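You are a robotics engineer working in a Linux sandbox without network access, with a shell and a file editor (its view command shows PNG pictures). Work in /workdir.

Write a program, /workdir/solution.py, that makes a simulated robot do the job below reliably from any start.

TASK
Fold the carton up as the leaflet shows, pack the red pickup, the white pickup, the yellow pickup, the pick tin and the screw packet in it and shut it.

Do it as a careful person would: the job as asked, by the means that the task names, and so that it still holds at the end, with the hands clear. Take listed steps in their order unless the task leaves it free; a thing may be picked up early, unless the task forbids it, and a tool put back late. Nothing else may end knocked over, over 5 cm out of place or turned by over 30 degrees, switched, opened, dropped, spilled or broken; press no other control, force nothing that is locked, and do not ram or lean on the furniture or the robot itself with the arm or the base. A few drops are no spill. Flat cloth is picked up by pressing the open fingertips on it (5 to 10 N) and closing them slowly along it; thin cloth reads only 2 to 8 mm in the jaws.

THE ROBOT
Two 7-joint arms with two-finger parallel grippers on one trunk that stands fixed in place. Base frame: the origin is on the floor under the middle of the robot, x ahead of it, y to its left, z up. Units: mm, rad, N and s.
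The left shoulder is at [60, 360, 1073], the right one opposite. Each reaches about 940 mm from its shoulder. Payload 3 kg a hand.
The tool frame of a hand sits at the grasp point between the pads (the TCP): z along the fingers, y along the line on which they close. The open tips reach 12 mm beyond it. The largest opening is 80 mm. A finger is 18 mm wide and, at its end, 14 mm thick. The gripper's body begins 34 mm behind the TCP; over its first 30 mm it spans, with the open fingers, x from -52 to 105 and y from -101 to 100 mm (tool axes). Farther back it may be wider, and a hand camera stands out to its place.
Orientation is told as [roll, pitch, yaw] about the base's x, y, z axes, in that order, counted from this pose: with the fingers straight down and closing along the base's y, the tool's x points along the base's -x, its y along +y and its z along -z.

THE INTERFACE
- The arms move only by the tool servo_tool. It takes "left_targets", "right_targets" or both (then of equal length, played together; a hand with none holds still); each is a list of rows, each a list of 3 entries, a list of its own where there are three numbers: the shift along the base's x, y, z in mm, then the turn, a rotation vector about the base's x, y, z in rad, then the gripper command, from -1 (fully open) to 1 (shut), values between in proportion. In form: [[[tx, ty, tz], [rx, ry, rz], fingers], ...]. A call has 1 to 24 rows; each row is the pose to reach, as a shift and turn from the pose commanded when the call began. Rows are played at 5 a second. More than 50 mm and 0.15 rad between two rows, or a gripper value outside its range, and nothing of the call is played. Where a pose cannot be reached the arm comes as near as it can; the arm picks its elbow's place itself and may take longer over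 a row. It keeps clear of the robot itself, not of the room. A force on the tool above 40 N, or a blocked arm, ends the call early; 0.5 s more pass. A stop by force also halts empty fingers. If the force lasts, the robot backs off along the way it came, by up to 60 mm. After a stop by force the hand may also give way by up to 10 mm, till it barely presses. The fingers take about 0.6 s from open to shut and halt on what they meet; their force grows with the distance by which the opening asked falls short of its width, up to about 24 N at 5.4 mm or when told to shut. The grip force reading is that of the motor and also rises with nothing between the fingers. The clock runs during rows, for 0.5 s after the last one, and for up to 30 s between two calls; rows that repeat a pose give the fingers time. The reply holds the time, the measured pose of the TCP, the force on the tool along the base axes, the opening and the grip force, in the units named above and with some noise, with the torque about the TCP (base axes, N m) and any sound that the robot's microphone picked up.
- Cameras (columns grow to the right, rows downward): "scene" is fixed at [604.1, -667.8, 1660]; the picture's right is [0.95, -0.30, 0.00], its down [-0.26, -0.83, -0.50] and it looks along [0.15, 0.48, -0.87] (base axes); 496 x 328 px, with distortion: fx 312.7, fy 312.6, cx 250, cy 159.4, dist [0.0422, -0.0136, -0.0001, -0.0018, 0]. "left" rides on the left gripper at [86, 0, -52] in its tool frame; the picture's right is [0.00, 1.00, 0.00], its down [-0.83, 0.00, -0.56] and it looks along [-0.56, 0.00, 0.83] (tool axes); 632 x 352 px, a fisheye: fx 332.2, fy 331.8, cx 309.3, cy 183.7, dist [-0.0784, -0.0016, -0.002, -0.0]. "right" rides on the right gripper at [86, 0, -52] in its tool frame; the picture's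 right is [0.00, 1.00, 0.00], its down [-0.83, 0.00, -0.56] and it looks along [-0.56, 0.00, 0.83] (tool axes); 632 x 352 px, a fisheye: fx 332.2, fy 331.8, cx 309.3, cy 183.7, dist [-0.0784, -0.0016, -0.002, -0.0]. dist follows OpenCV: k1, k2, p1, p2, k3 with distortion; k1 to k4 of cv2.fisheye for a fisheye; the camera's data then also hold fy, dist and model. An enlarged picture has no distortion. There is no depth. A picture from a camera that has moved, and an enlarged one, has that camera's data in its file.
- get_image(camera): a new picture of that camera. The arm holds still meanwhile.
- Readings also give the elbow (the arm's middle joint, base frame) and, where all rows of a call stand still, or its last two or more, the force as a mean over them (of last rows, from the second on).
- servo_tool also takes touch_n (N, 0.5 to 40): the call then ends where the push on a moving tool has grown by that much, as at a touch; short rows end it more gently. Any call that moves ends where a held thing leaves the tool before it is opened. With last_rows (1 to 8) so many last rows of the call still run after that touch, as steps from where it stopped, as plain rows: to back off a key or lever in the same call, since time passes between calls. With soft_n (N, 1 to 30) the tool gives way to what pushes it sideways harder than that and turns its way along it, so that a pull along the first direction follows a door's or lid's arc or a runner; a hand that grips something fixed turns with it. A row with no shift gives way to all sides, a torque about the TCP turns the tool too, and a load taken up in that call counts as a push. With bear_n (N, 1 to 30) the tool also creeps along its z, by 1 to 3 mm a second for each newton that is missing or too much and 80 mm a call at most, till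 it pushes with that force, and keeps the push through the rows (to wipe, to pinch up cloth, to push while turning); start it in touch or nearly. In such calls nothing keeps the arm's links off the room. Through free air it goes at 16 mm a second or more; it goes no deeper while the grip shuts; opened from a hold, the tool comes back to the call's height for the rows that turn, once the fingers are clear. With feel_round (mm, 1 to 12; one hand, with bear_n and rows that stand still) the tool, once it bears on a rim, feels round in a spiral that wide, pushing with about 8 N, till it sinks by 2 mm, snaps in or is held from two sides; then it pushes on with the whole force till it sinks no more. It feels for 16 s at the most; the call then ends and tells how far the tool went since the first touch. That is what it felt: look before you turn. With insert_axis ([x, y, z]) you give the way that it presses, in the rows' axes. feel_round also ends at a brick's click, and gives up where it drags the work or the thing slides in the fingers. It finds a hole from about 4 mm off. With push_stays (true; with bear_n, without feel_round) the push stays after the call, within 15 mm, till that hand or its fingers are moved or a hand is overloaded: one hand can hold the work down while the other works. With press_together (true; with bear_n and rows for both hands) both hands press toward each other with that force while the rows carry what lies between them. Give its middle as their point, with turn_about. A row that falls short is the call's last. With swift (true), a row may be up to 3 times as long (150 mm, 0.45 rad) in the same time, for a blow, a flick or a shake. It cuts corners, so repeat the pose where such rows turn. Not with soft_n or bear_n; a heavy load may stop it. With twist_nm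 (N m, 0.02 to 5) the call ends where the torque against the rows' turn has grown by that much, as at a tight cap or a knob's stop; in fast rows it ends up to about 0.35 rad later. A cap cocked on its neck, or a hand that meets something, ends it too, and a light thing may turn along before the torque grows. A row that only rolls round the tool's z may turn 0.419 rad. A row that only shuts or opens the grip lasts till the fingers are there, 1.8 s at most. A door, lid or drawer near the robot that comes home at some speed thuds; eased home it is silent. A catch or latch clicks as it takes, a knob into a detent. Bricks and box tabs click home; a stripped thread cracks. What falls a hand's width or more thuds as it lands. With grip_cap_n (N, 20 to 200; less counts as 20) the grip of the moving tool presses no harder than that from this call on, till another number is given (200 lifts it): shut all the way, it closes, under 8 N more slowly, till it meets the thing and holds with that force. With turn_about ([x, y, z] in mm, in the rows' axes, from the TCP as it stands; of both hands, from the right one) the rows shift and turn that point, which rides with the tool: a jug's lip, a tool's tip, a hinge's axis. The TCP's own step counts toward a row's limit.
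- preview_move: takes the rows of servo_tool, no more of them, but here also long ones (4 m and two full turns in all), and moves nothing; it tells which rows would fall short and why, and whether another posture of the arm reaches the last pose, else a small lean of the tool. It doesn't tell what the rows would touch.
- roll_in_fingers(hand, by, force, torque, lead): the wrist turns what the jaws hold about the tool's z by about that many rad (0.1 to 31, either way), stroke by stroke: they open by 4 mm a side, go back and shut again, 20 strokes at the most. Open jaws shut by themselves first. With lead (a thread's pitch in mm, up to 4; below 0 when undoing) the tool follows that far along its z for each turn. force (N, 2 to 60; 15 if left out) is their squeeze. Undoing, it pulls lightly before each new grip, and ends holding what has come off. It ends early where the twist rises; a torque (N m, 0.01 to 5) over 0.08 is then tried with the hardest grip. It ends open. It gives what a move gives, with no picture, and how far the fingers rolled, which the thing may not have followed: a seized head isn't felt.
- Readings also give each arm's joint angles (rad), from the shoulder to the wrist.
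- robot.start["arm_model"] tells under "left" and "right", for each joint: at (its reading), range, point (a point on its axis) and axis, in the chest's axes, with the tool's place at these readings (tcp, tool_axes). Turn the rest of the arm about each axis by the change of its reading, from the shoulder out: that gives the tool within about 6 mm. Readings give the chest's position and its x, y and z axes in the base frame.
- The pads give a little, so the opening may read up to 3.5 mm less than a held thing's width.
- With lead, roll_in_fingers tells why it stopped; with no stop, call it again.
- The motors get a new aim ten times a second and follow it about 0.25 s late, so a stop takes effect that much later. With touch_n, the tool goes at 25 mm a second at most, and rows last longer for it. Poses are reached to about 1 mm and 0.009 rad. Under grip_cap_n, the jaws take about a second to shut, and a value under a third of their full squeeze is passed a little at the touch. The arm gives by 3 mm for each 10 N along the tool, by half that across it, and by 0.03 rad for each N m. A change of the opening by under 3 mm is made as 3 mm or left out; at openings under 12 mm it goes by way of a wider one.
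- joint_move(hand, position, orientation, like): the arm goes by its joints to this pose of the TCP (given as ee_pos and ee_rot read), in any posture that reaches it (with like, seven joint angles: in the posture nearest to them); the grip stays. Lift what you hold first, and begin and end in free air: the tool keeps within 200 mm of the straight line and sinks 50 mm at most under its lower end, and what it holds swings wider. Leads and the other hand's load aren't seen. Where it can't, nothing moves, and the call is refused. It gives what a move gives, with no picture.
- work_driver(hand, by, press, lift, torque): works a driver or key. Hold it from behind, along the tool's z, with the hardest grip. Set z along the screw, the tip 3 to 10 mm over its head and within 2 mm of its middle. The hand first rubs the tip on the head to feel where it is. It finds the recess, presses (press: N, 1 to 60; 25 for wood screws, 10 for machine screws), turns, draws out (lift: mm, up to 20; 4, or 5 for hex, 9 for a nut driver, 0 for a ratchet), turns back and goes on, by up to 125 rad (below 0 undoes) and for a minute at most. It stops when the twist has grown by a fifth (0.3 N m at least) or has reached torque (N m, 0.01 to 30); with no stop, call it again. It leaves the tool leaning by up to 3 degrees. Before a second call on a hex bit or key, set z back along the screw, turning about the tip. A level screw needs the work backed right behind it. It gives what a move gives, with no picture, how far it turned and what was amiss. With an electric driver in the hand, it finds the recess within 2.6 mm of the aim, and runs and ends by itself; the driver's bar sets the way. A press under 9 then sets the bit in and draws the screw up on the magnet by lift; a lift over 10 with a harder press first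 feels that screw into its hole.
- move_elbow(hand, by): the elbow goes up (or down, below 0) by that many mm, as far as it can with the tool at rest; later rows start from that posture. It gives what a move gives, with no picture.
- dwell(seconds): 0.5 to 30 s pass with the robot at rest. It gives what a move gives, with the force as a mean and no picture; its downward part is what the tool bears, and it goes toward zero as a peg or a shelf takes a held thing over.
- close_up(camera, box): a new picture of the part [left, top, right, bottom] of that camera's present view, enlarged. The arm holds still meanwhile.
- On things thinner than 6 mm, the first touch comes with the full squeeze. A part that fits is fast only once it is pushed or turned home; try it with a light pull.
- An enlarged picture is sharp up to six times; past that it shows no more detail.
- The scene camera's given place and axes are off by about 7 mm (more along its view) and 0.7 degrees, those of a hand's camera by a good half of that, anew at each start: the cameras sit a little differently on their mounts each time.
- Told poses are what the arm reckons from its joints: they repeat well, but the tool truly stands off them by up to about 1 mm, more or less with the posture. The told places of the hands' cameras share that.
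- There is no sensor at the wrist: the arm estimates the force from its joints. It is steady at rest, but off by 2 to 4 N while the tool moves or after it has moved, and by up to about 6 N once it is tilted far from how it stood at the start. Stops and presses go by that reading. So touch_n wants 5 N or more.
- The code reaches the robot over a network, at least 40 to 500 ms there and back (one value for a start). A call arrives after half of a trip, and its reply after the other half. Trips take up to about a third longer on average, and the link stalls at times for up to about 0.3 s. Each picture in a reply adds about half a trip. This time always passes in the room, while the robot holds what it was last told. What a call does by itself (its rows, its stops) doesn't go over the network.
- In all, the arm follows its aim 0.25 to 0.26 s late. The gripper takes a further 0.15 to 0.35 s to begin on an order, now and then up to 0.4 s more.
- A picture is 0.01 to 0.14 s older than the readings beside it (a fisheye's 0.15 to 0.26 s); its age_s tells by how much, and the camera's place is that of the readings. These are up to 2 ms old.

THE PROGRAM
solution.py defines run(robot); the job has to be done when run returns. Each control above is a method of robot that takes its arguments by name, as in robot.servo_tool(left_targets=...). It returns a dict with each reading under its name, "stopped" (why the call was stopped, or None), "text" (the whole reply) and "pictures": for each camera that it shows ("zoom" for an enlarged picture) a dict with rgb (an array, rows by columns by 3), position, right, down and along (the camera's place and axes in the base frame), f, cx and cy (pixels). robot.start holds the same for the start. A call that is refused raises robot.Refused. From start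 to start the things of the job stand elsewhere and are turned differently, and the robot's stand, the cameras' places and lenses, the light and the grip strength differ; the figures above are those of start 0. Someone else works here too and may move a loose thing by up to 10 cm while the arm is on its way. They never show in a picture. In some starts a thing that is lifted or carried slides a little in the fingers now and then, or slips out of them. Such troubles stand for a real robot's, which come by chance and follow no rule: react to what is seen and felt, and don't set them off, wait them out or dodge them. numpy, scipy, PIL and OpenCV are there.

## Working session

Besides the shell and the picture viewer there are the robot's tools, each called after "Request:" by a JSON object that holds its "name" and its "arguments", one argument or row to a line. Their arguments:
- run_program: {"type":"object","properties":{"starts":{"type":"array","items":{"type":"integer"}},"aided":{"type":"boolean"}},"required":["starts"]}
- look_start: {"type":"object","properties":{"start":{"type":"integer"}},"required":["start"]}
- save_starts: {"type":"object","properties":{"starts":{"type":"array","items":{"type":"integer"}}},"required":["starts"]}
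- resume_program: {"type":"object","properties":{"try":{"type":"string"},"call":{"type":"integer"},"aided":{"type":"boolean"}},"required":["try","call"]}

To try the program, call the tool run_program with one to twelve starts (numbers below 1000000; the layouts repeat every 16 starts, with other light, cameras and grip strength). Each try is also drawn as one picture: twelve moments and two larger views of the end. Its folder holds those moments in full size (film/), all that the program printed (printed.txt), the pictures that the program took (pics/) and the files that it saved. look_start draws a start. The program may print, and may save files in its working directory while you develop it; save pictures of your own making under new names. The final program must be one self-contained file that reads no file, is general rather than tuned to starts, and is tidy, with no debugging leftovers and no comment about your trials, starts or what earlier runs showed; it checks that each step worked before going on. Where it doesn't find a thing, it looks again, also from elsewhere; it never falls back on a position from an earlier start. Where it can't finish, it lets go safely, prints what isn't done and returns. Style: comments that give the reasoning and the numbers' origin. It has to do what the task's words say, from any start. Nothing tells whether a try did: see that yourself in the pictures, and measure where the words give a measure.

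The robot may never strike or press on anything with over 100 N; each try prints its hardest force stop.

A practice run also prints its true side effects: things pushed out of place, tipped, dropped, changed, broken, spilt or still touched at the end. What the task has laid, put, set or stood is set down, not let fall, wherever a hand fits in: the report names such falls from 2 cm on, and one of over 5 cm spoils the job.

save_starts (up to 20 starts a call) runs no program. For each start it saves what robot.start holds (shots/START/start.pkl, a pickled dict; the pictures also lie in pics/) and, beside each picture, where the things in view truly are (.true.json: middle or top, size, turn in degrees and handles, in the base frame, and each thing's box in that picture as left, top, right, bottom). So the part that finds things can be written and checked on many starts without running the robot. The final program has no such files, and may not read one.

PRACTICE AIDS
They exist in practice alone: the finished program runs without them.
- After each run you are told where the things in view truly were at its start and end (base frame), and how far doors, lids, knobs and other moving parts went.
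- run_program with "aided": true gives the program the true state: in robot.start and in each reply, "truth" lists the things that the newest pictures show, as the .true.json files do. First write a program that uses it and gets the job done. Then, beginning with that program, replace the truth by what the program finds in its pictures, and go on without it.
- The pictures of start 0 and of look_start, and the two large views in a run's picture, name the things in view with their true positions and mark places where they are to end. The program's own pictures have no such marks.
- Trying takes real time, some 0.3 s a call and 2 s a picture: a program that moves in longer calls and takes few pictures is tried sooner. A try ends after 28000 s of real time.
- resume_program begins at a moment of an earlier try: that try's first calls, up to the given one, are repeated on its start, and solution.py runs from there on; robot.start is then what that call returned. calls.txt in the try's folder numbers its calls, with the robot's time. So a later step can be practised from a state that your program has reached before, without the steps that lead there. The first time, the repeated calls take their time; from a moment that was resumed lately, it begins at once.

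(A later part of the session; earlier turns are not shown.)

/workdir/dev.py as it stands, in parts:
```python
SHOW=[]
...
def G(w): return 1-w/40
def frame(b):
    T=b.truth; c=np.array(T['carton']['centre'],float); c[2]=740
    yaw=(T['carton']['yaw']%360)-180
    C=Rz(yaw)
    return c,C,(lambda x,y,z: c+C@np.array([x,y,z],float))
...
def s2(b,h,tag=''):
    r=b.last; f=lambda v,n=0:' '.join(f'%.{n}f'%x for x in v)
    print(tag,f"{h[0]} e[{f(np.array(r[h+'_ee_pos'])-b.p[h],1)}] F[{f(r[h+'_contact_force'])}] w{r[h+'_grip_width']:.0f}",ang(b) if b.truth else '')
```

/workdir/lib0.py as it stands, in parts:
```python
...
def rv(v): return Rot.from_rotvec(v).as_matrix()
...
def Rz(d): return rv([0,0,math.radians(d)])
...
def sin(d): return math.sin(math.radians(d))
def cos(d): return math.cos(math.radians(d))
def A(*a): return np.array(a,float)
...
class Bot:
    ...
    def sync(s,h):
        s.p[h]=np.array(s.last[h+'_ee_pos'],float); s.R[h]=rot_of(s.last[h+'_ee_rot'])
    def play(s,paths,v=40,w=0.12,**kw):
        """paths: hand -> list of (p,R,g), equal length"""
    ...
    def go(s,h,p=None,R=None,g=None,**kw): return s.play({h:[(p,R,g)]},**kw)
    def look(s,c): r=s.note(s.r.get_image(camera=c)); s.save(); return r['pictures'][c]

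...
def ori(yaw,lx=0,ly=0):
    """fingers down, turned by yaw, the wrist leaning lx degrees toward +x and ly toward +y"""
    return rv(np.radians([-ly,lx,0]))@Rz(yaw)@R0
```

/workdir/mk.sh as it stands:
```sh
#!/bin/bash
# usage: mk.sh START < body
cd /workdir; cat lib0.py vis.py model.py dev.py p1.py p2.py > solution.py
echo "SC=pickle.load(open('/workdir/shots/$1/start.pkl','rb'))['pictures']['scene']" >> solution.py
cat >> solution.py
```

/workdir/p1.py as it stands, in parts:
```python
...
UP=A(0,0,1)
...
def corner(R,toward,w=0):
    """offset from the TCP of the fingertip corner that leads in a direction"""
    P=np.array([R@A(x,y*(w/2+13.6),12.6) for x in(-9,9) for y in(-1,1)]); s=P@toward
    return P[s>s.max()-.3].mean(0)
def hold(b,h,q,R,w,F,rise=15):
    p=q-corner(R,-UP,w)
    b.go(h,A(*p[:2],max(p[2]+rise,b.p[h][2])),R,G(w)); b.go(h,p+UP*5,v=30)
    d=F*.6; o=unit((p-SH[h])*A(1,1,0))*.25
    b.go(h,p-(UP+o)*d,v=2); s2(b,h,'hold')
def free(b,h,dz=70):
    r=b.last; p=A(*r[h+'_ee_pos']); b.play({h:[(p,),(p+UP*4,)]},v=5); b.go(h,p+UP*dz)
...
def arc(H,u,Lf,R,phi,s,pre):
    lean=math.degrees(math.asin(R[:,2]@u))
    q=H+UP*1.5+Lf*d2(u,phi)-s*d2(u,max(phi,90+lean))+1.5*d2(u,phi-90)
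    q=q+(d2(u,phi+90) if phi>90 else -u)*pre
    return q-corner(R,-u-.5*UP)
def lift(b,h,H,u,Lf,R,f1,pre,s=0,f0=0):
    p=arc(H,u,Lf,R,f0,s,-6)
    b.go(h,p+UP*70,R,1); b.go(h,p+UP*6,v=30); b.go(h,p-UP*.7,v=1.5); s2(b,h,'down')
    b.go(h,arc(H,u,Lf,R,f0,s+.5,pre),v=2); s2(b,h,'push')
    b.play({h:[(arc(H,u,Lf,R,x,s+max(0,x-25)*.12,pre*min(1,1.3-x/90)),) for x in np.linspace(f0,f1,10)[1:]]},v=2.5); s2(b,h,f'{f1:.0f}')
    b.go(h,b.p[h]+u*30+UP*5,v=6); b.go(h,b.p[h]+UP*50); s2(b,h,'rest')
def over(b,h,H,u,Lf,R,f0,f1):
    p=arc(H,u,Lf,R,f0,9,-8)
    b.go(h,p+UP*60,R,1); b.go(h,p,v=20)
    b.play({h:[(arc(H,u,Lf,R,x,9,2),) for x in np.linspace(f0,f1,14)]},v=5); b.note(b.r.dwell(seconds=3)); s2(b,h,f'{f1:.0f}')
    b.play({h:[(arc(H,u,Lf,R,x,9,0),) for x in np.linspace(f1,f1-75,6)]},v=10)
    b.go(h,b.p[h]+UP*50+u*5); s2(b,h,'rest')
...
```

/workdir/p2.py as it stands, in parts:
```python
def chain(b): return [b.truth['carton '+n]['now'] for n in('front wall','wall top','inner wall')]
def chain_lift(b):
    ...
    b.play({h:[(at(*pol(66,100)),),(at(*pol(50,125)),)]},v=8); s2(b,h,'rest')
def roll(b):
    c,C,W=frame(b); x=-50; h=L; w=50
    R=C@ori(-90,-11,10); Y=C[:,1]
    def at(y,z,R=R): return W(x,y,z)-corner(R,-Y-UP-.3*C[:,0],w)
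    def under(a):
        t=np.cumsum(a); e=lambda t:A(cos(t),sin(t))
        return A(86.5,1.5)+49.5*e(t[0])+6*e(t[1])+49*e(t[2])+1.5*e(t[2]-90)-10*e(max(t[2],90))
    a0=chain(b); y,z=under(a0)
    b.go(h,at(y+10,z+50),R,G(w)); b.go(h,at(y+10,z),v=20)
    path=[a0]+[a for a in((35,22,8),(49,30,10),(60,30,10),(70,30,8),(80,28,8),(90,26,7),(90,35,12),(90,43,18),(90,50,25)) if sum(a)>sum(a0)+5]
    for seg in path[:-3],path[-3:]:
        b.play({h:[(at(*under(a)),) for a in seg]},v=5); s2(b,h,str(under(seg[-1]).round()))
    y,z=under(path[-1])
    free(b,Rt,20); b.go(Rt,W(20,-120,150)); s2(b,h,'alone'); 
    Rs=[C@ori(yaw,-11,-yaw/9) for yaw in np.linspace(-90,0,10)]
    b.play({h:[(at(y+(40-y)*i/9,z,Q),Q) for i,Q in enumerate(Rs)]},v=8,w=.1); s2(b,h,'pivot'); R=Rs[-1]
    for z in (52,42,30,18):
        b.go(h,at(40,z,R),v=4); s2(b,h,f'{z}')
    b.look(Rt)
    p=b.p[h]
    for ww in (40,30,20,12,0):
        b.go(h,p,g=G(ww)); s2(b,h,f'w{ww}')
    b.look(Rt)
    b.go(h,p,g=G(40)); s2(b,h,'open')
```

```bash
cd /workdir
python3 - <<'E'
s=open('/workdir/p2.py').read()
s=s[:s.index('def roll(b):')]+'''def roll(b):
    c,C,W=frame(b); x=-55; h=L; w=38
    R=C@ori(-90,-11,10); Y=C[:,1]
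    K=R.T@corner(R,-Y-UP-.3*C[:,0],w)
    def at(y,z,R=R): return W(x,y,z)-R@K
    def under(a):
        t=np.cumsum(a); e=lambda t:A(cos(t),sin(t))
        return A(86.5,1.5)+49.5*e(t[0])+6*e(t[1])+49*e(t[2])+1.5*e(t[2]-90)-10*e(max(t[2],90))
    a0=chain(b); y,z=under(a0)
    b.go(h,at(y+10,z+50),R,G(w)); b.go(h,at(y+10,z),v=20)
    path=[a0]+[a for a in((35,22,8),(49,30,10),(60,30,10),(70,30,8),(80,28,8),(90,26,7),(90,35,12),(90,43,18),(90,50,25)) if sum(a)>sum(a0)+5]
    b.play({h:[(at(*under(a)),) for a in path]},v=5); s2(b,h,'curl')
    y,z=under(path[-1])
    free(b,Rt,20); b.go(Rt,W(20,-120,150)); s2(b,h,'alone'); 
    Rs=[C@ori(-90*(1-t),-11+6*t,10*(1-t)) for t in np.linspace(0,1,10)]
    b.play({h:[(at(y,z,Q),Q) for Q in Rs]},v=8,w=.1); s2(b,h,'pivot'); R=Rs[-1]
    for z,ww in ((50,38),(38,38),(25,38),(25,28),(15,28),(15,21),(10,21)):
        b.go(h,at(y,z,R),g=G(ww),v=4); s2(b,h,f'{z}')
    p=b.p[h]
    b.play({h:[(p,R,1),(p,),(p,),(p,),(p,)]}); s2(b,h,'shut')
    for a in (-6,6,-6):
        if b.last['left_grip_width']<11: break
        b.go(h,p,rv(C[:,0]*math.radians(a))@R,w=.03); b.go(h,p,R,w=.03); s2(b,h,f'roll {a}')
    b.go(h,p,g=G(40)); b.go(h,p+UP*70); s2(b,h,'open')
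def turn(b,yaw1,pivot):
    c,C,W=frame(b); h=Rt; y0=math.degrees(math.atan2(C[1,0],C[0,0])); y0=(y0+90)%360-90
    P=A(0,-90,0); q0=W(*P); q1=A(*pivot,740)
    def at(t):
        Q=Rz(y0+(yaw1-y0)*t); q=q0+(q1-q0)*t-A(25,0,0)*sin(180*t)
        return q+Q@(A(87,-30,38)-P),Q@ori(-90)
    p,R=at(0)
    b.go(h,p+UP*60,R,G(35)); b.go(h,p,v=20); b.go(h,p,g=1); s2(b,h,'pinch')
    b.play({h:[at(t) for t in np.linspace(0,1,19)]},w=.1); s2(b,h,'turned')
    b.go(h,g=G(35)); b.go(h,b.p[h]+UP*70)
def wings(b,F=158):
    c,C,W=frame(b); X=-C[:,0]; D=C@Rz(180)
    hold(b,L,W(35,-262,3),D@ori(-90,-8,18),0,22,60)
    b.go(Rt,W(-125,-220,110),D@ori(135,0,-10),1); b.go(Rt,R=D@ori(180,0,-15))
    c,C,W=frame(b)
    lift(b,Rt,W(-82,-254,0),X,40,D@ori(180,0,-15),62,9)
    free(b,L,30)
    b.go(Rt,W(-125,-180,110),D@ori(90,0,-4),1)
    hold(b,L,W(0,-290,3),D@ori(-90,0,14),80,22)
    for sg,n in((-1,'right'),(1,'left')):
        b.go(Rt,W(sg*115,-196,110),D@ori(90,0,-4),1); b.look(Rt)
        c,C,W=frame(b)
        over(b,Rt,W(sg*82,-200,0),sg*C[:,0],40,D@ori(90,0,-4),b.truth[f'carton {n} lid wing']['now'],F)
def flap(b,F=140):
    c,C,W=frame(b); D=C@Rz(180); u=-C[:,1]
    free(b,L,70); b.go(L,W(0,-350,90),D@ori(-90),1)
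    hold(b,Rt,W(0,-175,3),D@ori(90,0,-3),80,22,60)
    c,C,W=frame(b)
    lift(b,L,W(25,-298,0),u,42,D@ori(-90),62,8)
    b.look(L)
    over(b,L,W(25,-298,0),u,42,D@ori(-90,-4,12),b.truth['carton lid flap']['now'],F)
    free(b,Rt,70)
'''
open('/workdir/p2.py','w').write(s)
s=open('/workdir/p1.py').read()
s=s.replace("b.go(h,p-UP*.7,v=1.5); s2(b,h,'down')","b.go(h,p-UP*.9,v=1.5)")
s=s.replace("b.go(h,arc(H,u,Lf,R,f0,s+.5,pre),v=2); s2(b,h,'push')","b.play({h:[(arc(H,u,Lf,R,f0,s+.7,pre),),(None,),(None,)]},v=2); s2(b,h,'push')")
open('/workdir/p1.py','w').write(s)
E
sed -n 93,98p runs/033*/calls.txt | tr '\n' ';'
./mk.sh 15 <<'E'
def run(robot):
    b=Bot(robot); b.sync(L); SHOW[:]=['FW','WT','IW']
    chain_lift(b); roll(b)
    b.go(L,A(600,-60,900)); SHOW[:]=['RLW','LLW','LF','L','BW']
    turn(b,180,(627,-354)); b.look(Rt)
    if not isinstance(b.last['left_contact_force'][0],float): b.truth['carton']={**b.truth['carton'],'centre':[627,-444,741],'yaw':0}; b.truth['carton lid flap']=b.truth['carton right lid wing']=b.truth['carton left lid wing']={'now':20}
    wings(b); flap(b)
E
python3 dry.py 27 86
```

```text
93 208.4 s servo_tool;94 210.7 s servo_tool;95 212.0 s servo_tool;96 213.3 s servo_tool;97 218.8 s servo_tool;98 220.7 s servo_tool;dry ok 98 calls 183 scall 12: clearance (26, 'box', 'wrist') L[ 614. -234.  840.] R[ 660. -338.  747.]
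call 13: clearance (26, 'box', 'wrist') L[ 614. -235.  837.] R[ 660. -338.  747.]
call 14: clearance (26, 'box', 'wrist') L[ 614. -235.  837.] R[ 660. -338.  751.]
call 15: clearance (31, 'wrist', 'wrist') L[ 614. -235.  837.] R[ 660. -338.  767.]
call 33: clearance (20, 'body', 'wrist') L[604. -63. 913.] R[ 514. -308.  778.]
call 53: left short 243 at [ 608. -588.  803.] q4 0.37 q7 -0.57
call 53: clearance (-2, 'box', 'box') L[ 608. -588.  803.] R[ 490. -459.  850.]
call 54: left short 246 at [ 608. -588.  776.] q4 0.37 q7 -0.57
call 54: clearance (4, 'box', 'box') L[ 608. -588.  776.] R[ 490. -459.  850.]
call 55: left short 246 at [ 608. -588.  774.] q4 0.37 q7 -0.57
call 55: clearance (7, 'box', 'box') L[ 607. -585.  758.] R[ 490. -459.  850.]
call 56: clearance (29, 'box', 'box') L[ 607. -585.  758.] R[ 498. -476.  850.]
call 58: clearance (8, 'box', 'box') L[ 607. -585.  758.] R[ 469. -471.  804.]
call 59: clearance (8, 'box', 'box') L[ 607. -585.  758.] R[ 469. -471.  744.]
call 60: clearance (11, 'box', 'box') L[ 607. -585.  758.] R[ 539. -477.  777.]
call 61: clearance (24, 'wrist', 'wrist') L[ 607. -585.  758.] R[ 546. -478.  766.]
call 63: clearance (13, 'box', 'box') L[ 607. -585.  758.] R[ 511. -474.  785.]
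call 64: clearance (13, 'box', 'box') L[ 607. -585.  758.] R[ 506. -474.  835.]
call 65: clearance (30, 'wrist', 'wrist') L[ 607. -585.  758.] R[ 727. -496.  850.]
call 74: left short 247 at [ 611. -588.  771.] q4 0.37 q7 -0.57
call 75: left short 243 at [ 611. -588.  808.] q4 0.37 q7 -0.57
call 76: left short 300 at [ 604. -634.  843.] q4 0.37 q7 2.03
call 77: left short 348 at [ 603. -642.  843.] q4 0.37 q7 2.06
call 78: right short 9 at [ 630. -479.  834.] q4 1.99 q7 -3.63
call 78: clearance (14, 'body', 'body') L[ 603. -642.  843.] R[ 630. -479.  834.]
call 79: right short 116 at [ 614. -474.  834.] q4 2.05 q7 -3.63
call 79: clearance (-5, 'body', 'body') L[ 603. -642.  843.] R[ 614. -474.  834.]
call 80: right short 115 at [ 614. -474.  810.] q4 2.01 q7 -3.63
call 80: clearance (-14, 'body', 'wrist') L[ 603. -642.  843.] R[ 614. -474.  761.]
call 81: right short 112 at [ 614. -474.  759.] q4 2.01 q7 -3.63
call 81: clearance (-15, 'body', 'wrist') L[ 603. -642.  843.] R[ 611. -473.  743.]
call 82: left short 363 at [ 628. -649.  836.] q4 0.37 q7 2.06
call 82: clearance (-8, 'body', 'wrist') L[ 628. -649.  836.] R[ 611. -473.  743.]
call 83: left short 367 at [ 628. -649.  772.] q4 0.37 q7 2.06
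call 83: clearance (-5, 'body', 'wrist') L[ 628. -649.  772.] R[ 611. -473.  743.]
call 84: left short 368 at [ 628. -649.  765.] q4 0.37 q7 2.06
call 84: clearance (-3, 'body', 'body') L[ 628. -649.  765.] R[ 611. -473.  743.]
call 85: left short 366 at [ 628. -648.  765.] q4 0.37 q7 2.06
call 85: clearance (-4, 'body', 'body') L[ 629. -635.  765.] R[ 611. -473.  743.]
call 86: left short 357 at [ 629. -635.  767.] q4 0.37 q7 2.06
call 86: clearance (-4, 'body', 'body') L[ 631. -618.  799.] R[ 611. -473.  743.]
call 87: left short 363 at [ 628. -648.  804.] q4 0.37 q7 2.06
call 87: clearance (-1, 'body', 'wrist') L[ 628. -648.  804.] R[ 611. -473.  743.]
call 88: left short 361 at [ 628. -648.  829.] q4 0.37 q7 2.06
call 88: clearance (-6, 'body', 'wrist') L[ 628. -648.  854.] R[ 611. -473.  743.]
call 90: left short 384 at [ 615. -649.  830.] q4 0.37 q7 2.06
call 90: clearance (-6, 'body', 'wrist') L[ 615. -649.  830.] R[ 611. -473.  743.]
call 91: left short 395 at [ 615. -649.  770.] q4 0.37 q7 2.06
call 91: clearance (2, 'body', 'wrist') L[ 615. -649.  770.] R[ 611. -473.  743.]
call 92: left short 392 at [ 615. -644.  770.] q4 0.37 q7 2.06
call 92: clearance (16, 'body', 'body') L[ 621. -585.  794.] R[ 611. -473.  743.]
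call 93: left short 344 at [ 621. -583.  792.] q4 0.37 q7 2.06
call 93: clearance (21, 'body', 'body') L[ 621. -577.  787.] R[ 611. -473.  743.]
call 95: left short 372 at [ 617. -620.  795.] q4 0.37 q7 2.06
call 95: clearance (18, 'body', 'body') L[ 617. -620.  795.] R[ 611. -473.  743.]
call 96: left short 374 at [ 617. -625.  845.] q4 0.37 q7 2.06
call 96: clearance (8, 'body', 'wrist') L[ 617. -625.  845.] R[ 611. -473.  743.]
call 97: right short 109 at [ 611. -473.  747.] q4 2.01 q7 -3.63
call 97: clearance (8, 'body', 'wrist') L[ 617. -625.  845.] R[ 611. -473.  747.]
call 98: right short 114 at [ 611. -473.  813.] q4 2.06 q7 -3.63
call 98: clearance (13, 'body', 'body') L[ 617. -625.  845.] R[ 611. -473.  813.]
```

```bash
cd /workdir; ls; cat lib0.py; echo ------; cat dev.py; echo ------; cat p1.py; echo -----; cat p2.py; echo ----; cat mk.sh; tail -30 solution.py
```

```text
coll.py
dev.py
dry.py
kin.py
lib0.py
m.py
m2.py
m3.py
m4.py
m5.py
m6.py
m7.py
mk.sh
model.py
mont.py
p1.py
p2.py
pics
pr.sh
runs
shots
solution.py
start0
v
vis.py
import json, time, pickle, math
import numpy as np, cv2
from scipy.spatial.transform import Rotation as Rot
R0=np.diag([-1.,1.,-1.])
def rot_of(rpy): return Rot.from_euler('xyz',rpy).as_matrix()@R0
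def rpy_of(R): return Rot.from_matrix(R@R0).as_euler('xyz')
def rv(v): return Rot.from_rotvec(v).as_matrix()
def vr(R): return Rot.from_matrix(R).as_rotvec()
def Rz(d): return rv([0,0,math.radians(d)])
def Ry(d): return rv([0,math.radians(d),0])
def Rx(d): return rv([math.radians(d),0,0])
def sin(d): return math.sin(math.radians(d))
def cos(d): return math.cos(math.radians(d))
def A(*a): return np.array(a,float)
L,Rt='left','right'
class Bot:
    def __init__(s,robot):
        s.r=robot; s.last=robot.start; s.p={}; s.R={}; s.g={}; s.truth={}
        for h in('left','right'):
            s.sync(h); w=s.last[h+'_grip_width']; s.g[h]=1 if w<1 else max(-1,1-w/40)
        s.note(robot.start); s.log={}
        import glob
        for f in sorted(glob.glob('/workdir/runs/*/state.pkl'),reverse=True) if s.last['clock']>0 else []:
            try: d=pickle.load(open(f,'rb'))
            except Exception: continue
            k0=s.key(); ds=lambda k:abs(k[0]-k0[0])*2+np.linalg.norm(np.array(k[1:])-k0[1:])
            k=min(d,key=ds) if d else None
            if k and ds(k)<4: s.p,s.R,s.g,tr=d[k]; s.truth={**tr,**s.truth}; print('state from',f[14:-10]); break
        else: print('NO STATE')
    def key(s): return (s.last['clock'],tuple(s.last['left_ee_pos']),tuple(s.last['right_ee_pos']))
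    def save(s):
        s.log[s.key()]=(dict(s.p),dict(s.R),dict(s.g),dict(s.truth)); pickle.dump(s.log,open('state.pkl','wb'))
    def note(s,r):
        if "clock" in r: s.last=r
        for t in r.get('truth') or []: s.truth[t['name']]=t
        return r
    def sync(s,h):
        s.p[h]=np.array(s.last[h+'_ee_pos'],float); s.R[h]=rot_of(s.last[h+'_ee_rot'])
    def play(s,paths,v=40,w=0.12,**kw):
        """paths: hand -> list of (p,R,g), equal length"""
        cur={h:(s.p[h],s.R[h],s.g[h]) for h in paths}; rows={h:[] for h in paths}
        for i in range(len(next(iter(paths.values())))):
            nx={}
            for h in paths:
                p,R,g=(list(paths[h][i])+[None,None])[:3]
                nx[h]=(cur[h][0] if p is None else np.array(p,float),cur[h][1] if R is None else R,cur[h][2] if g is None else g)
            d={h:nx[h][0]-cur[h][0] for h in paths}; a={h:vr(nx[h][1]@cur[h][1].T) for h in paths}
            n=max(1,max(int(np.ceil(max(np.linalg.norm(d[h])/v,np.linalg.norm(a[h])/w)-1e-6)) for h in paths))
            for h in paths: rows[h]+=[(cur[h][0]+d[h]*k/n,rv(a[h]*k/n)@cur[h][1],nx[h][2]) for k in range(1,n+1)]
            cur=nx
        N=len(rows[h]); i=0
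        while i<N:
            m=min(24,N-i)
            for h in paths:
                while m>1 and max(np.linalg.norm(vr(R@s.R[h].T)) for p,R,g in rows[h][i:i+m])>2.6: m-=1
            r=s.note(s.r.servo_tool(**{h+'_targets':[[list(p-s.p[h]),list(vr(R@s.R[h].T)),float(g)] for p,R,g in rows[h][i:i+m]] for h in paths},**kw)); i+=m
            for h in paths: s.p[h],s.R[h],s.g[h]=rows[h][i-1]
            if r['stopped']:
                print('   stopped:',r['stopped'][:200])
                for h in paths: s.sync(h)
                s.save(); return r
            ex=[l for l in r['text'].split('\n') if not l.startswith(('clock','left_','right_','chest','left joints','right joints','stops so far'))]
            if ex:
                print('   note:',str(ex)[:220])
                if 'out of reach' in r['text'] or 'short by' in r['text']:
                    for h in paths: s.sync(h)
                    s.save(); raise SystemError('short')
            s.save()
        return r
    def go(s,h,p=None,R=None,g=None,**kw): return s.play({h:[(p,R,g)]},**kw)
    def look(s,c): r=s.note(s.r.get_image(camera=c)); s.save(); return r['pictures'][c]

def low(R,w=0):
    """offset of the lowest fingertip corner(s) from the TCP"""
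    P=np.array([R@A(x,y*(w/2+13.6),12.6) for x in(-9,9) for y in(-1,1)])
    return P[P[:,2]<P[:,2].min()+.3].mean(0)
def ori(yaw,lx=0,ly=0):
    """fingers down, turned by yaw, the wrist leaning lx degrees toward +x and ly toward +y"""
    return rv(np.radians([-ly,lx,0]))@Rz(yaw)@R0
------
SHOW=[]
def ang(b,*names):
    sh=lambda n:''.join(w[0] for w in n.split()[1:]).upper()
    return ' '.join("%s=%.0f"%(sh(n),t["now"]) for n,t in sorted(b.truth.items()) if 'now' in t and (abs(t['now'])>1) and (not SHOW or sh(n) in SHOW))+" | %d %d %d y%d t%d"%(*b.truth['carton']['centre'],b.truth['carton']['yaw'],b.truth['carton']['tilt'])
def st(b,hs,tag=''):
    r=b.last
    if isinstance(hs,str): hs=[hs]
    print(tag,r['clock'],*[f"{h[0]}{r[h+'_ee_pos']} e{(np.array(r[h+'_ee_pos'])-b.p[h]).round(1).tolist()} F{r[h+'_contact_force']} w{r[h+'_grip_width']}" for h in hs],ang(b) if b.truth else '')
def G(w): return 1-w/40
def frame(b):
    T=b.truth; c=np.array(T['carton']['centre'],float); c[2]=740
    yaw=(T['carton']['yaw']%360)-180
    C=Rz(yaw)
    return c,C,(lambda x,y,z: c+C@np.array([x,y,z],float))
def zoom(b,q,half=200):
    sc=b.r.start['pictures']['scene'] if 'scene' in b.r.start.get('pictures',{}) else SC
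    u,v=project(sc,q); k=sc['f']*half/np.linalg.norm(q-sc['position'])
    box=[max(0,u-1.5*k),max(0,v-k),min(496,u+1.5*k),min(328,v+k)]
    return b.note(b.r.close_up(camera='scene',box=[int(x) for x in box]))
def sc_pose(H,u,side,a,tau,w,press):
    """scissor pose: holder finger's outer corner at u=-a on the panel; tau tilt (deg); side=+1: tool y along u"""
    t=tau+math.degrees(0.03*press*(w/2+13.6)/1000)*0
    z=A(0,0,1); ey=u*cos(t)+z*sin(t); ez=u*sin(t)-z*cos(t)
    R=np.array([np.cross(side*ey,ez),side*ey,ez]).T
    p=H-u*a+z*(3-press*0.62)+ey*(w/2+13.6)-ez*12.6
    rad=p-A(60,-360,0); rad[2]=0; p=p-rad/np.linalg.norm(rad)*press*0.62*0.25
    return p,R,G(w)
def sc_solve(a,Lf,phi,s):
    E=A(Lf*cos(phi)+1.5*sin(phi)+a,Lf*sin(phi)-1.5*cos(phi)-1.5); D=np.linalg.norm(E)
    tau=math.degrees(math.atan2(E[1],E[0])-math.asin(s/D))
    return tau,math.sqrt(D*D-s*s)-13.6
def s2(b,h,tag=''):
    r=b.last; f=lambda v,n=0:' '.join(f'%.{n}f'%x for x in v)
    print(tag,f"{h[0]} e[{f(np.array(r[h+'_ee_pos'])-b.p[h],1)}] F[{f(r[h+'_contact_force'])}] w{r[h+'_grip_width']:.0f}",ang(b) if b.truth else '')
------
SH={L:A(60,360,0),Rt:A(60,-360,0)}
UP=A(0,0,1)
def unit(v): return v/np.linalg.norm(v)
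def corner(R,toward,w=0):
    """offset from the TCP of the fingertip corner that leads in a direction"""
    P=np.array([R@A(x,y*(w/2+13.6),12.6) for x in(-9,9) for y in(-1,1)]); s=P@toward
    return P[s>s.max()-.3].mean(0)
def hold(b,h,q,R,w,F,rise=15):
    p=q-corner(R,-UP,w)
    b.go(h,A(*p[:2],max(p[2]+rise,b.p[h][2])),R,G(w)); b.go(h,p+UP*5,v=30)
    d=F*.6; o=unit((p-SH[h])*A(1,1,0))*.25
    b.go(h,p-(UP+o)*d,v=2); s2(b,h,'hold')
def free(b,h,dz=70):
    r=b.last; p=A(*r[h+'_ee_pos']); b.play({h:[(p,),(p+UP*4,)]},v=5); b.go(h,p+UP*dz)
def d2(u,phi): return u*cos(phi)+UP*sin(phi)
def arc(H,u,Lf,R,phi,s,pre):
    lean=math.degrees(math.asin(R[:,2]@u))
    q=H+UP*1.5+Lf*d2(u,phi)-s*d2(u,max(phi,90+lean))+1.5*d2(u,phi-90)
    q=q+(d2(u,phi+90) if phi>90 else -u)*pre
    return q-corner(R,-u-.5*UP)
def lift(b,h,H,u,Lf,R,f1,pre,s=0,f0=0):
    p=arc(H,u,Lf,R,f0,s,-6)
    b.go(h,p+UP*70,R,1); b.go(h,p+UP*6,v=30); b.go(h,p-UP*.9,v=1.5)
    b.play({h:[(arc(H,u,Lf,R,f0,s+.7,pre),),(None,),(None,)]},v=2); s2(b,h,'push')
    b.play({h:[(arc(H,u,Lf,R,x,s+max(0,x-25)*.12,pre*min(1,1.3-x/90)),) for x in np.linspace(f0,f1,10)[1:]]},v=2.5); s2(b,h,f'{f1:.0f}')
    b.go(h,b.p[h]+u*30+UP*5,v=6); b.go(h,b.p[h]+UP*50); s2(b,h,'rest')
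def over(b,h,H,u,Lf,R,f0,f1):
    p=arc(H,u,Lf,R,f0,9,-8)
    b.go(h,p+UP*60,R,1); b.go(h,p,v=20)
    b.play({h:[(arc(H,u,Lf,R,x,9,2),) for x in np.linspace(f0,f1,14)]},v=5); b.note(b.r.dwell(seconds=3)); s2(b,h,f'{f1:.0f}')
    b.play({h:[(arc(H,u,Lf,R,x,9,0),) for x in np.linspace(f1,f1-75,6)]},v=10)
    b.go(h,b.p[h]+UP*50+u*5); s2(b,h,'rest')
def view(b):
    c,C,W=frame(b) if b.truth.get('carton') else (A(720,-200,740),0,0)
    b.go(Rt,A(c[0]+30,c[1],960),ori(0,10,0)); b.look(Rt); return frame(b)
def shove(b,P,n,goal,R):
    """two open fingers on the edge point P (carton frame), pushing along n till the carton stands at goal with yaw 0"""
    c,C,W=frame(b)
    def at(c,C,back=0):
        Q=C@R; o=corner(Q,C@n-.5*UP,80); o[2]=corner(Q,-UP,80)[2]
        return c+C@(P-n*back)+UP*.5-o,Q
    p,Q=at(c,C,12)
    b.go(Rt,p+UP*70,Q,-1); b.go(Rt,p+UP*6,v=30); b.go(Rt,p,v=2); b.go(Rt,at(c,C)[0],v=5)
    b.play({Rt:[at(A(*goal,740),np.eye(3))]},v=8,w=.03)
    b.go(Rt,b.p[Rt]-8*n+UP*70); s2(b,Rt,'shoved')
def sides(b,F=146):
    c,C,W=frame(b); X=C[:,0]
    hold(b,L,W(-35,70,3),C@ori(-90,-8,18),0,22)
    c,C,W=frame(b)
    lift(b,Rt,W(86.5,62,0),X,49,C@ori(180,0,-15),62,9)
    free(b,L,30)
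    b.go(Rt,W(125,20,110),C@ori(90,0,-15),1)
    hold(b,L,W(0,160,3),C@ori(-90,0,8),80,22)
    for sg,n in((1,'left'),(-1,'right')):
        b.go(Rt,W(sg*125,40,110),C@ori(90,0,-15),1); b.look(Rt)
        c,C,W=frame(b)
        over(b,Rt,W(sg*86.5,55,0),sg*C[:,0],49,C@ori(90,0,-15),b.truth[f'carton {n} side']['now'],F)
def ear(b,h,R,sg,fy,F,z):
    c,C,W=frame(b)
    d=lambda t:C@A(-sg*sin(t),fy*cos(t),0)
    lo=corner(R,-UP)[2]
    P=np.array([R@A(x,y,zz) for x in(-9,9) for y in(-13.6,13.6) for zz in(-5,12.6)])
    def at(t,pre=0):
        n=d(t+90); k=np.exp(P@n/1.5); o=(P*k[:,None]).sum(0)/k.sum(); o=o+n*((P@n).max()-o@n)
        p=W(sg*91,fy*83,0)+d(t)*np.interp(t,[40,90,140],[45,33,38])+n*(pre-1.5)-o; p[2]=740+z+np.interp(t,[40,100],[-8,4])-lo; return p
    b.go(h,at(0,-14)+UP*(70-z),R,1); b.go(h,at(0,-14),v=20)
    b.play({h:[(at(t),) for t in np.linspace(0,80,11)]},v=7); s2(b,h,'80')
    b.play({h:[(at(t),) for t in np.linspace(80,F,9)]},v=7)
    b.note(b.r.dwell(seconds=3)); s2(b,h,'dw')
    b.play({h:[(at(t),) for t in np.linspace(F,62,7)]},v=10); b.go(h,b.p[h]+UP*(70-z)); s2(b,h,'rest')
def toward(h,q,yaw,least=0):
    """fingers down, the wrist leaning to the shoulder as far as the reach asks"""
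    d=(SH[h]-q)*A(1,1,0); r=np.linalg.norm(d); lean=max(least,np.interp(r,[775,820,855,880],[0,15,30,45]))
    return ori(yaw,*(d[:2]/r*lean))
-----
def chain(b): return [b.truth['carton '+n]['now'] for n in('front wall','wall top','inner wall')]
def chain_lift(b):
    c,C,W=frame(b); x=-5; h=L; R=C@ori(-90)
    def at(y,z): return W(x,y,z)-R@A(-9,0,12.6)
    b.go(h,at(193,70),R,1); b.go(h,at(193,6),v=30); b.go(h,at(193,-1),v=1.5)
    b.play({h:[(at(189-7,-.7),),(None,),(None,)]},v=2); s2(b,h,'push')
    pol=lambda a,r:(86.5+r*cos(a),r*sin(a)-.7)
    b.go(h,at(*pol(5,95.5)),v=1.5)
    b.play({h:[(at(*pol(*k)),) for k in [(10,95.5),(20,95.5),(30,95),(40,94),(50,93),(60,91),(70,89),(76,88)]]},v=4); s2(b,h,'up')
    b.play({h:[(at(*pol(66,100)),),(at(*pol(50,125)),)]},v=8); s2(b,h,'rest')
def roll(b):
    c,C,W=frame(b); x=-55; h=L; w=38
    R=C@ori(-90,-11,10); Y=C[:,1]
    K=R.T@corner(R,-Y-UP-.3*C[:,0],w)
    def at(y,z,R=R): return W(x,y,z)-R@K
    def under(a):
        t=np.cumsum(a); e=lambda t:A(cos(t),sin(t))
        return A(86.5,1.5)+49.5*e(t[0])+6*e(t[1])+49*e(t[2])+1.5*e(t[2]-90)-10*e(max(t[2],90))
    a0=chain(b); y,z=under(a0)
    b.go(h,at(y+10,z+50),R,G(w)); b.go(h,at(y+10,z),v=20)
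    path=[a0]+[a for a in((35,22,8),(49,30,10),(60,30,10),(70,30,8),(80,28,8),(90,26,7),(90,35,12),(90,43,18),(90,50,25)) if sum(a)>sum(a0)+5]
    b.play({h:[(at(*under(a)),) for a in path]},v=5); s2(b,h,'curl')
    y,z=under(path[-1])
    free(b,Rt,20); b.go(Rt,W(20,-120,150)); s2(b,h,'alone'); 
    Rs=[C@ori(-90*(1-t),-11+6*t,10*(1-t)) for t in np.linspace(0,1,10)]
    b.play({h:[(at(y,z,Q),Q) for Q in Rs]},v=8,w=.1); s2(b,h,'pivot'); R=Rs[-1]
    for z,ww in ((50,38),(38,38),(25,38),(25,28),(15,28),(15,21),(10,21)):
        b.go(h,at(y,z,R),g=G(ww),v=4); s2(b,h,f'{z}')
    p=b.p[h]
    b.play({h:[(p,R,1),(p,),(p,),(p,),(p,)]}); s2(b,h,'shut')
    for a in (-6,6,-6):
        if b.last['left_grip_width']<11: break
        b.go(h,p,rv(C[:,0]*math.radians(a))@R,w=.03); b.go(h,p,R,w=.03); s2(b,h,f'roll {a}')
    b.go(h,p,g=G(40)); b.go(h,p+UP*70); s2(b,h,'open')
def turn(b,yaw1,pivot):
    c,C,W=frame(b); h=Rt; y0=math.degrees(math.atan2(C[1,0],C[0,0])); y0=(y0+90)%360-90
    P=A(0,-90,0); q0=W(*P); q1=A(*pivot,740)
    def at(t):
        Q=Rz(y0+(yaw1-y0)*t); q=q0+(q1-q0)*t-A(25,0,0)*sin(180*t)
        return q+Q@(A(87,-30,38)-P),Q@ori(-90)
    p,R=at(0)
    b.go(h,p+UP*60,R,G(35)); b.go(h,p,v=20); b.go(h,p,g=1); s2(b,h,'pinch')
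    b.play({h:[at(t) for t in np.linspace(0,1,19)]},w=.1); s2(b,h,'turned')
    b.go(h,g=G(35)); b.go(h,b.p[h]+UP*70)
def wings(b,F=158):
    c,C,W=frame(b); X=-C[:,0]; D=C@Rz(180)
    hold(b,L,W(35,-262,3),D@ori(-90,-8,18),0,22,60)
    b.go(Rt,W(-125,-220,110),D@ori(135,0,-10),1); b.go(Rt,R=D@ori(180,0,-15))
    c,C,W=frame(b)
    lift(b,Rt,W(-82,-254,0),X,40,D@ori(180,0,-15),62,9)
    free(b,L,30)
    b.go(Rt,W(-125,-180,110),D@ori(90,0,-4),1)
    hold(b,L,W(0,-290,3),D@ori(-90,0,14),80,22)
    for sg,n in((-1,'right'),(1,'left')):
        b.go(Rt,W(sg*115,-196,110),D@ori(90,0,-4),1); b.look(Rt)
        c,C,W=frame(b)
        over(b,Rt,W(sg*82,-200,0),sg*C[:,0],40,D@ori(90,0,-4),b.truth[f'carton {n} lid wing']['now'],F)
def flap(b,F=140):
    c,C,W=frame(b); D=C@Rz(180); u=-C[:,1]
    free(b,L,70); b.go(L,W(0,-350,90),D@ori(-90),1)
    hold(b,Rt,W(0,-175,3),D@ori(90,0,-3),80,22,60)
    c,C,W=frame(b)
    lift(b,L,W(25,-298,0),u,42,D@ori(-90),62,8)
    b.look(L)
    over(b,L,W(25,-298,0),u,42,D@ori(-90,-4,12),b.truth['carton lid flap']['now'],F)
    free(b,Rt,70)
----
#!/bin/bash
# usage: mk.sh START < body
cd /workdir; cat lib0.py vis.py model.py dev.py p1.py p2.py > solution.py
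echo "SC=pickle.load(open('/workdir/shots/$1/start.pkl','rb'))['pictures']['scene']" >> solution.py
cat >> solution.py
def wings(b,F=158):
    c,C,W=frame(b); X=-C[:,0]; D=C@Rz(180)
    hold(b,L,W(35,-262,3),D@ori(-90,-8,18),0,22,60)
    b.go(Rt,W(-125,-220,110),D@ori(135,0,-10),1); b.go(Rt,R=D@ori(180,0,-15))
    c,C,W=frame(b)
    lift(b,Rt,W(-82,-254,0),X,40,D@ori(180,0,-15),62,9)
    free(b,L,30)
    b.go(Rt,W(-125,-180,110),D@ori(90,0,-4),1)
    hold(b,L,W(0,-290,3),D@ori(-90,0,14),80,22)
    for sg,n in((-1,'right'),(1,'left')):
        b.go(Rt,W(sg*115,-196,110),D@ori(90,0,-4),1); b.look(Rt)
        c,C,W=frame(b)
        over(b,Rt,W(sg*82,-200,0),sg*C[:,0],40,D@ori(90,0,-4),b.truth[f'carton {n} lid wing']['now'],F)
def flap(b,F=140):
    c,C,W=frame(b); D=C@Rz(180); u=-C[:,1]
    free(b,L,70); b.go(L,W(0,-350,90),D@ori(-90),1)
    hold(b,Rt,W(0,-175,3),D@ori(90,0,-3),80,22,60)
    c,C,W=frame(b)
    lift(b,L,W(25,-298,0),u,42,D@ori(-90),62,8)
    b.look(L)
    over(b,L,W(25,-298,0),u,42,D@ori(-90,-4,12),b.truth['carton lid flap']['now'],F)
    free(b,Rt,70)
SC=pickle.load(open('/workdir/shots/15/start.pkl','rb'))['pictures']['scene']
def run(robot):
    b=Bot(robot); b.sync(L); SHOW[:]=['FW','WT','IW']
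    chain_lift(b); roll(b)
    b.go(L,A(600,-60,900)); SHOW[:]=['RLW','LLW','LF','L','BW']
    turn(b,180,(627,-354)); b.look(Rt)
    if not isinstance(b.last['left_contact_force'][0],float): b.truth['carton']={**b.truth['carton'],'centre':[627,-444,741],'yaw':0}; b.truth['carton lid flap']=b.truth['carton right lid wing']=b.truth['carton left lid wing']={'now':20}
    wings(b); flap(b)
```

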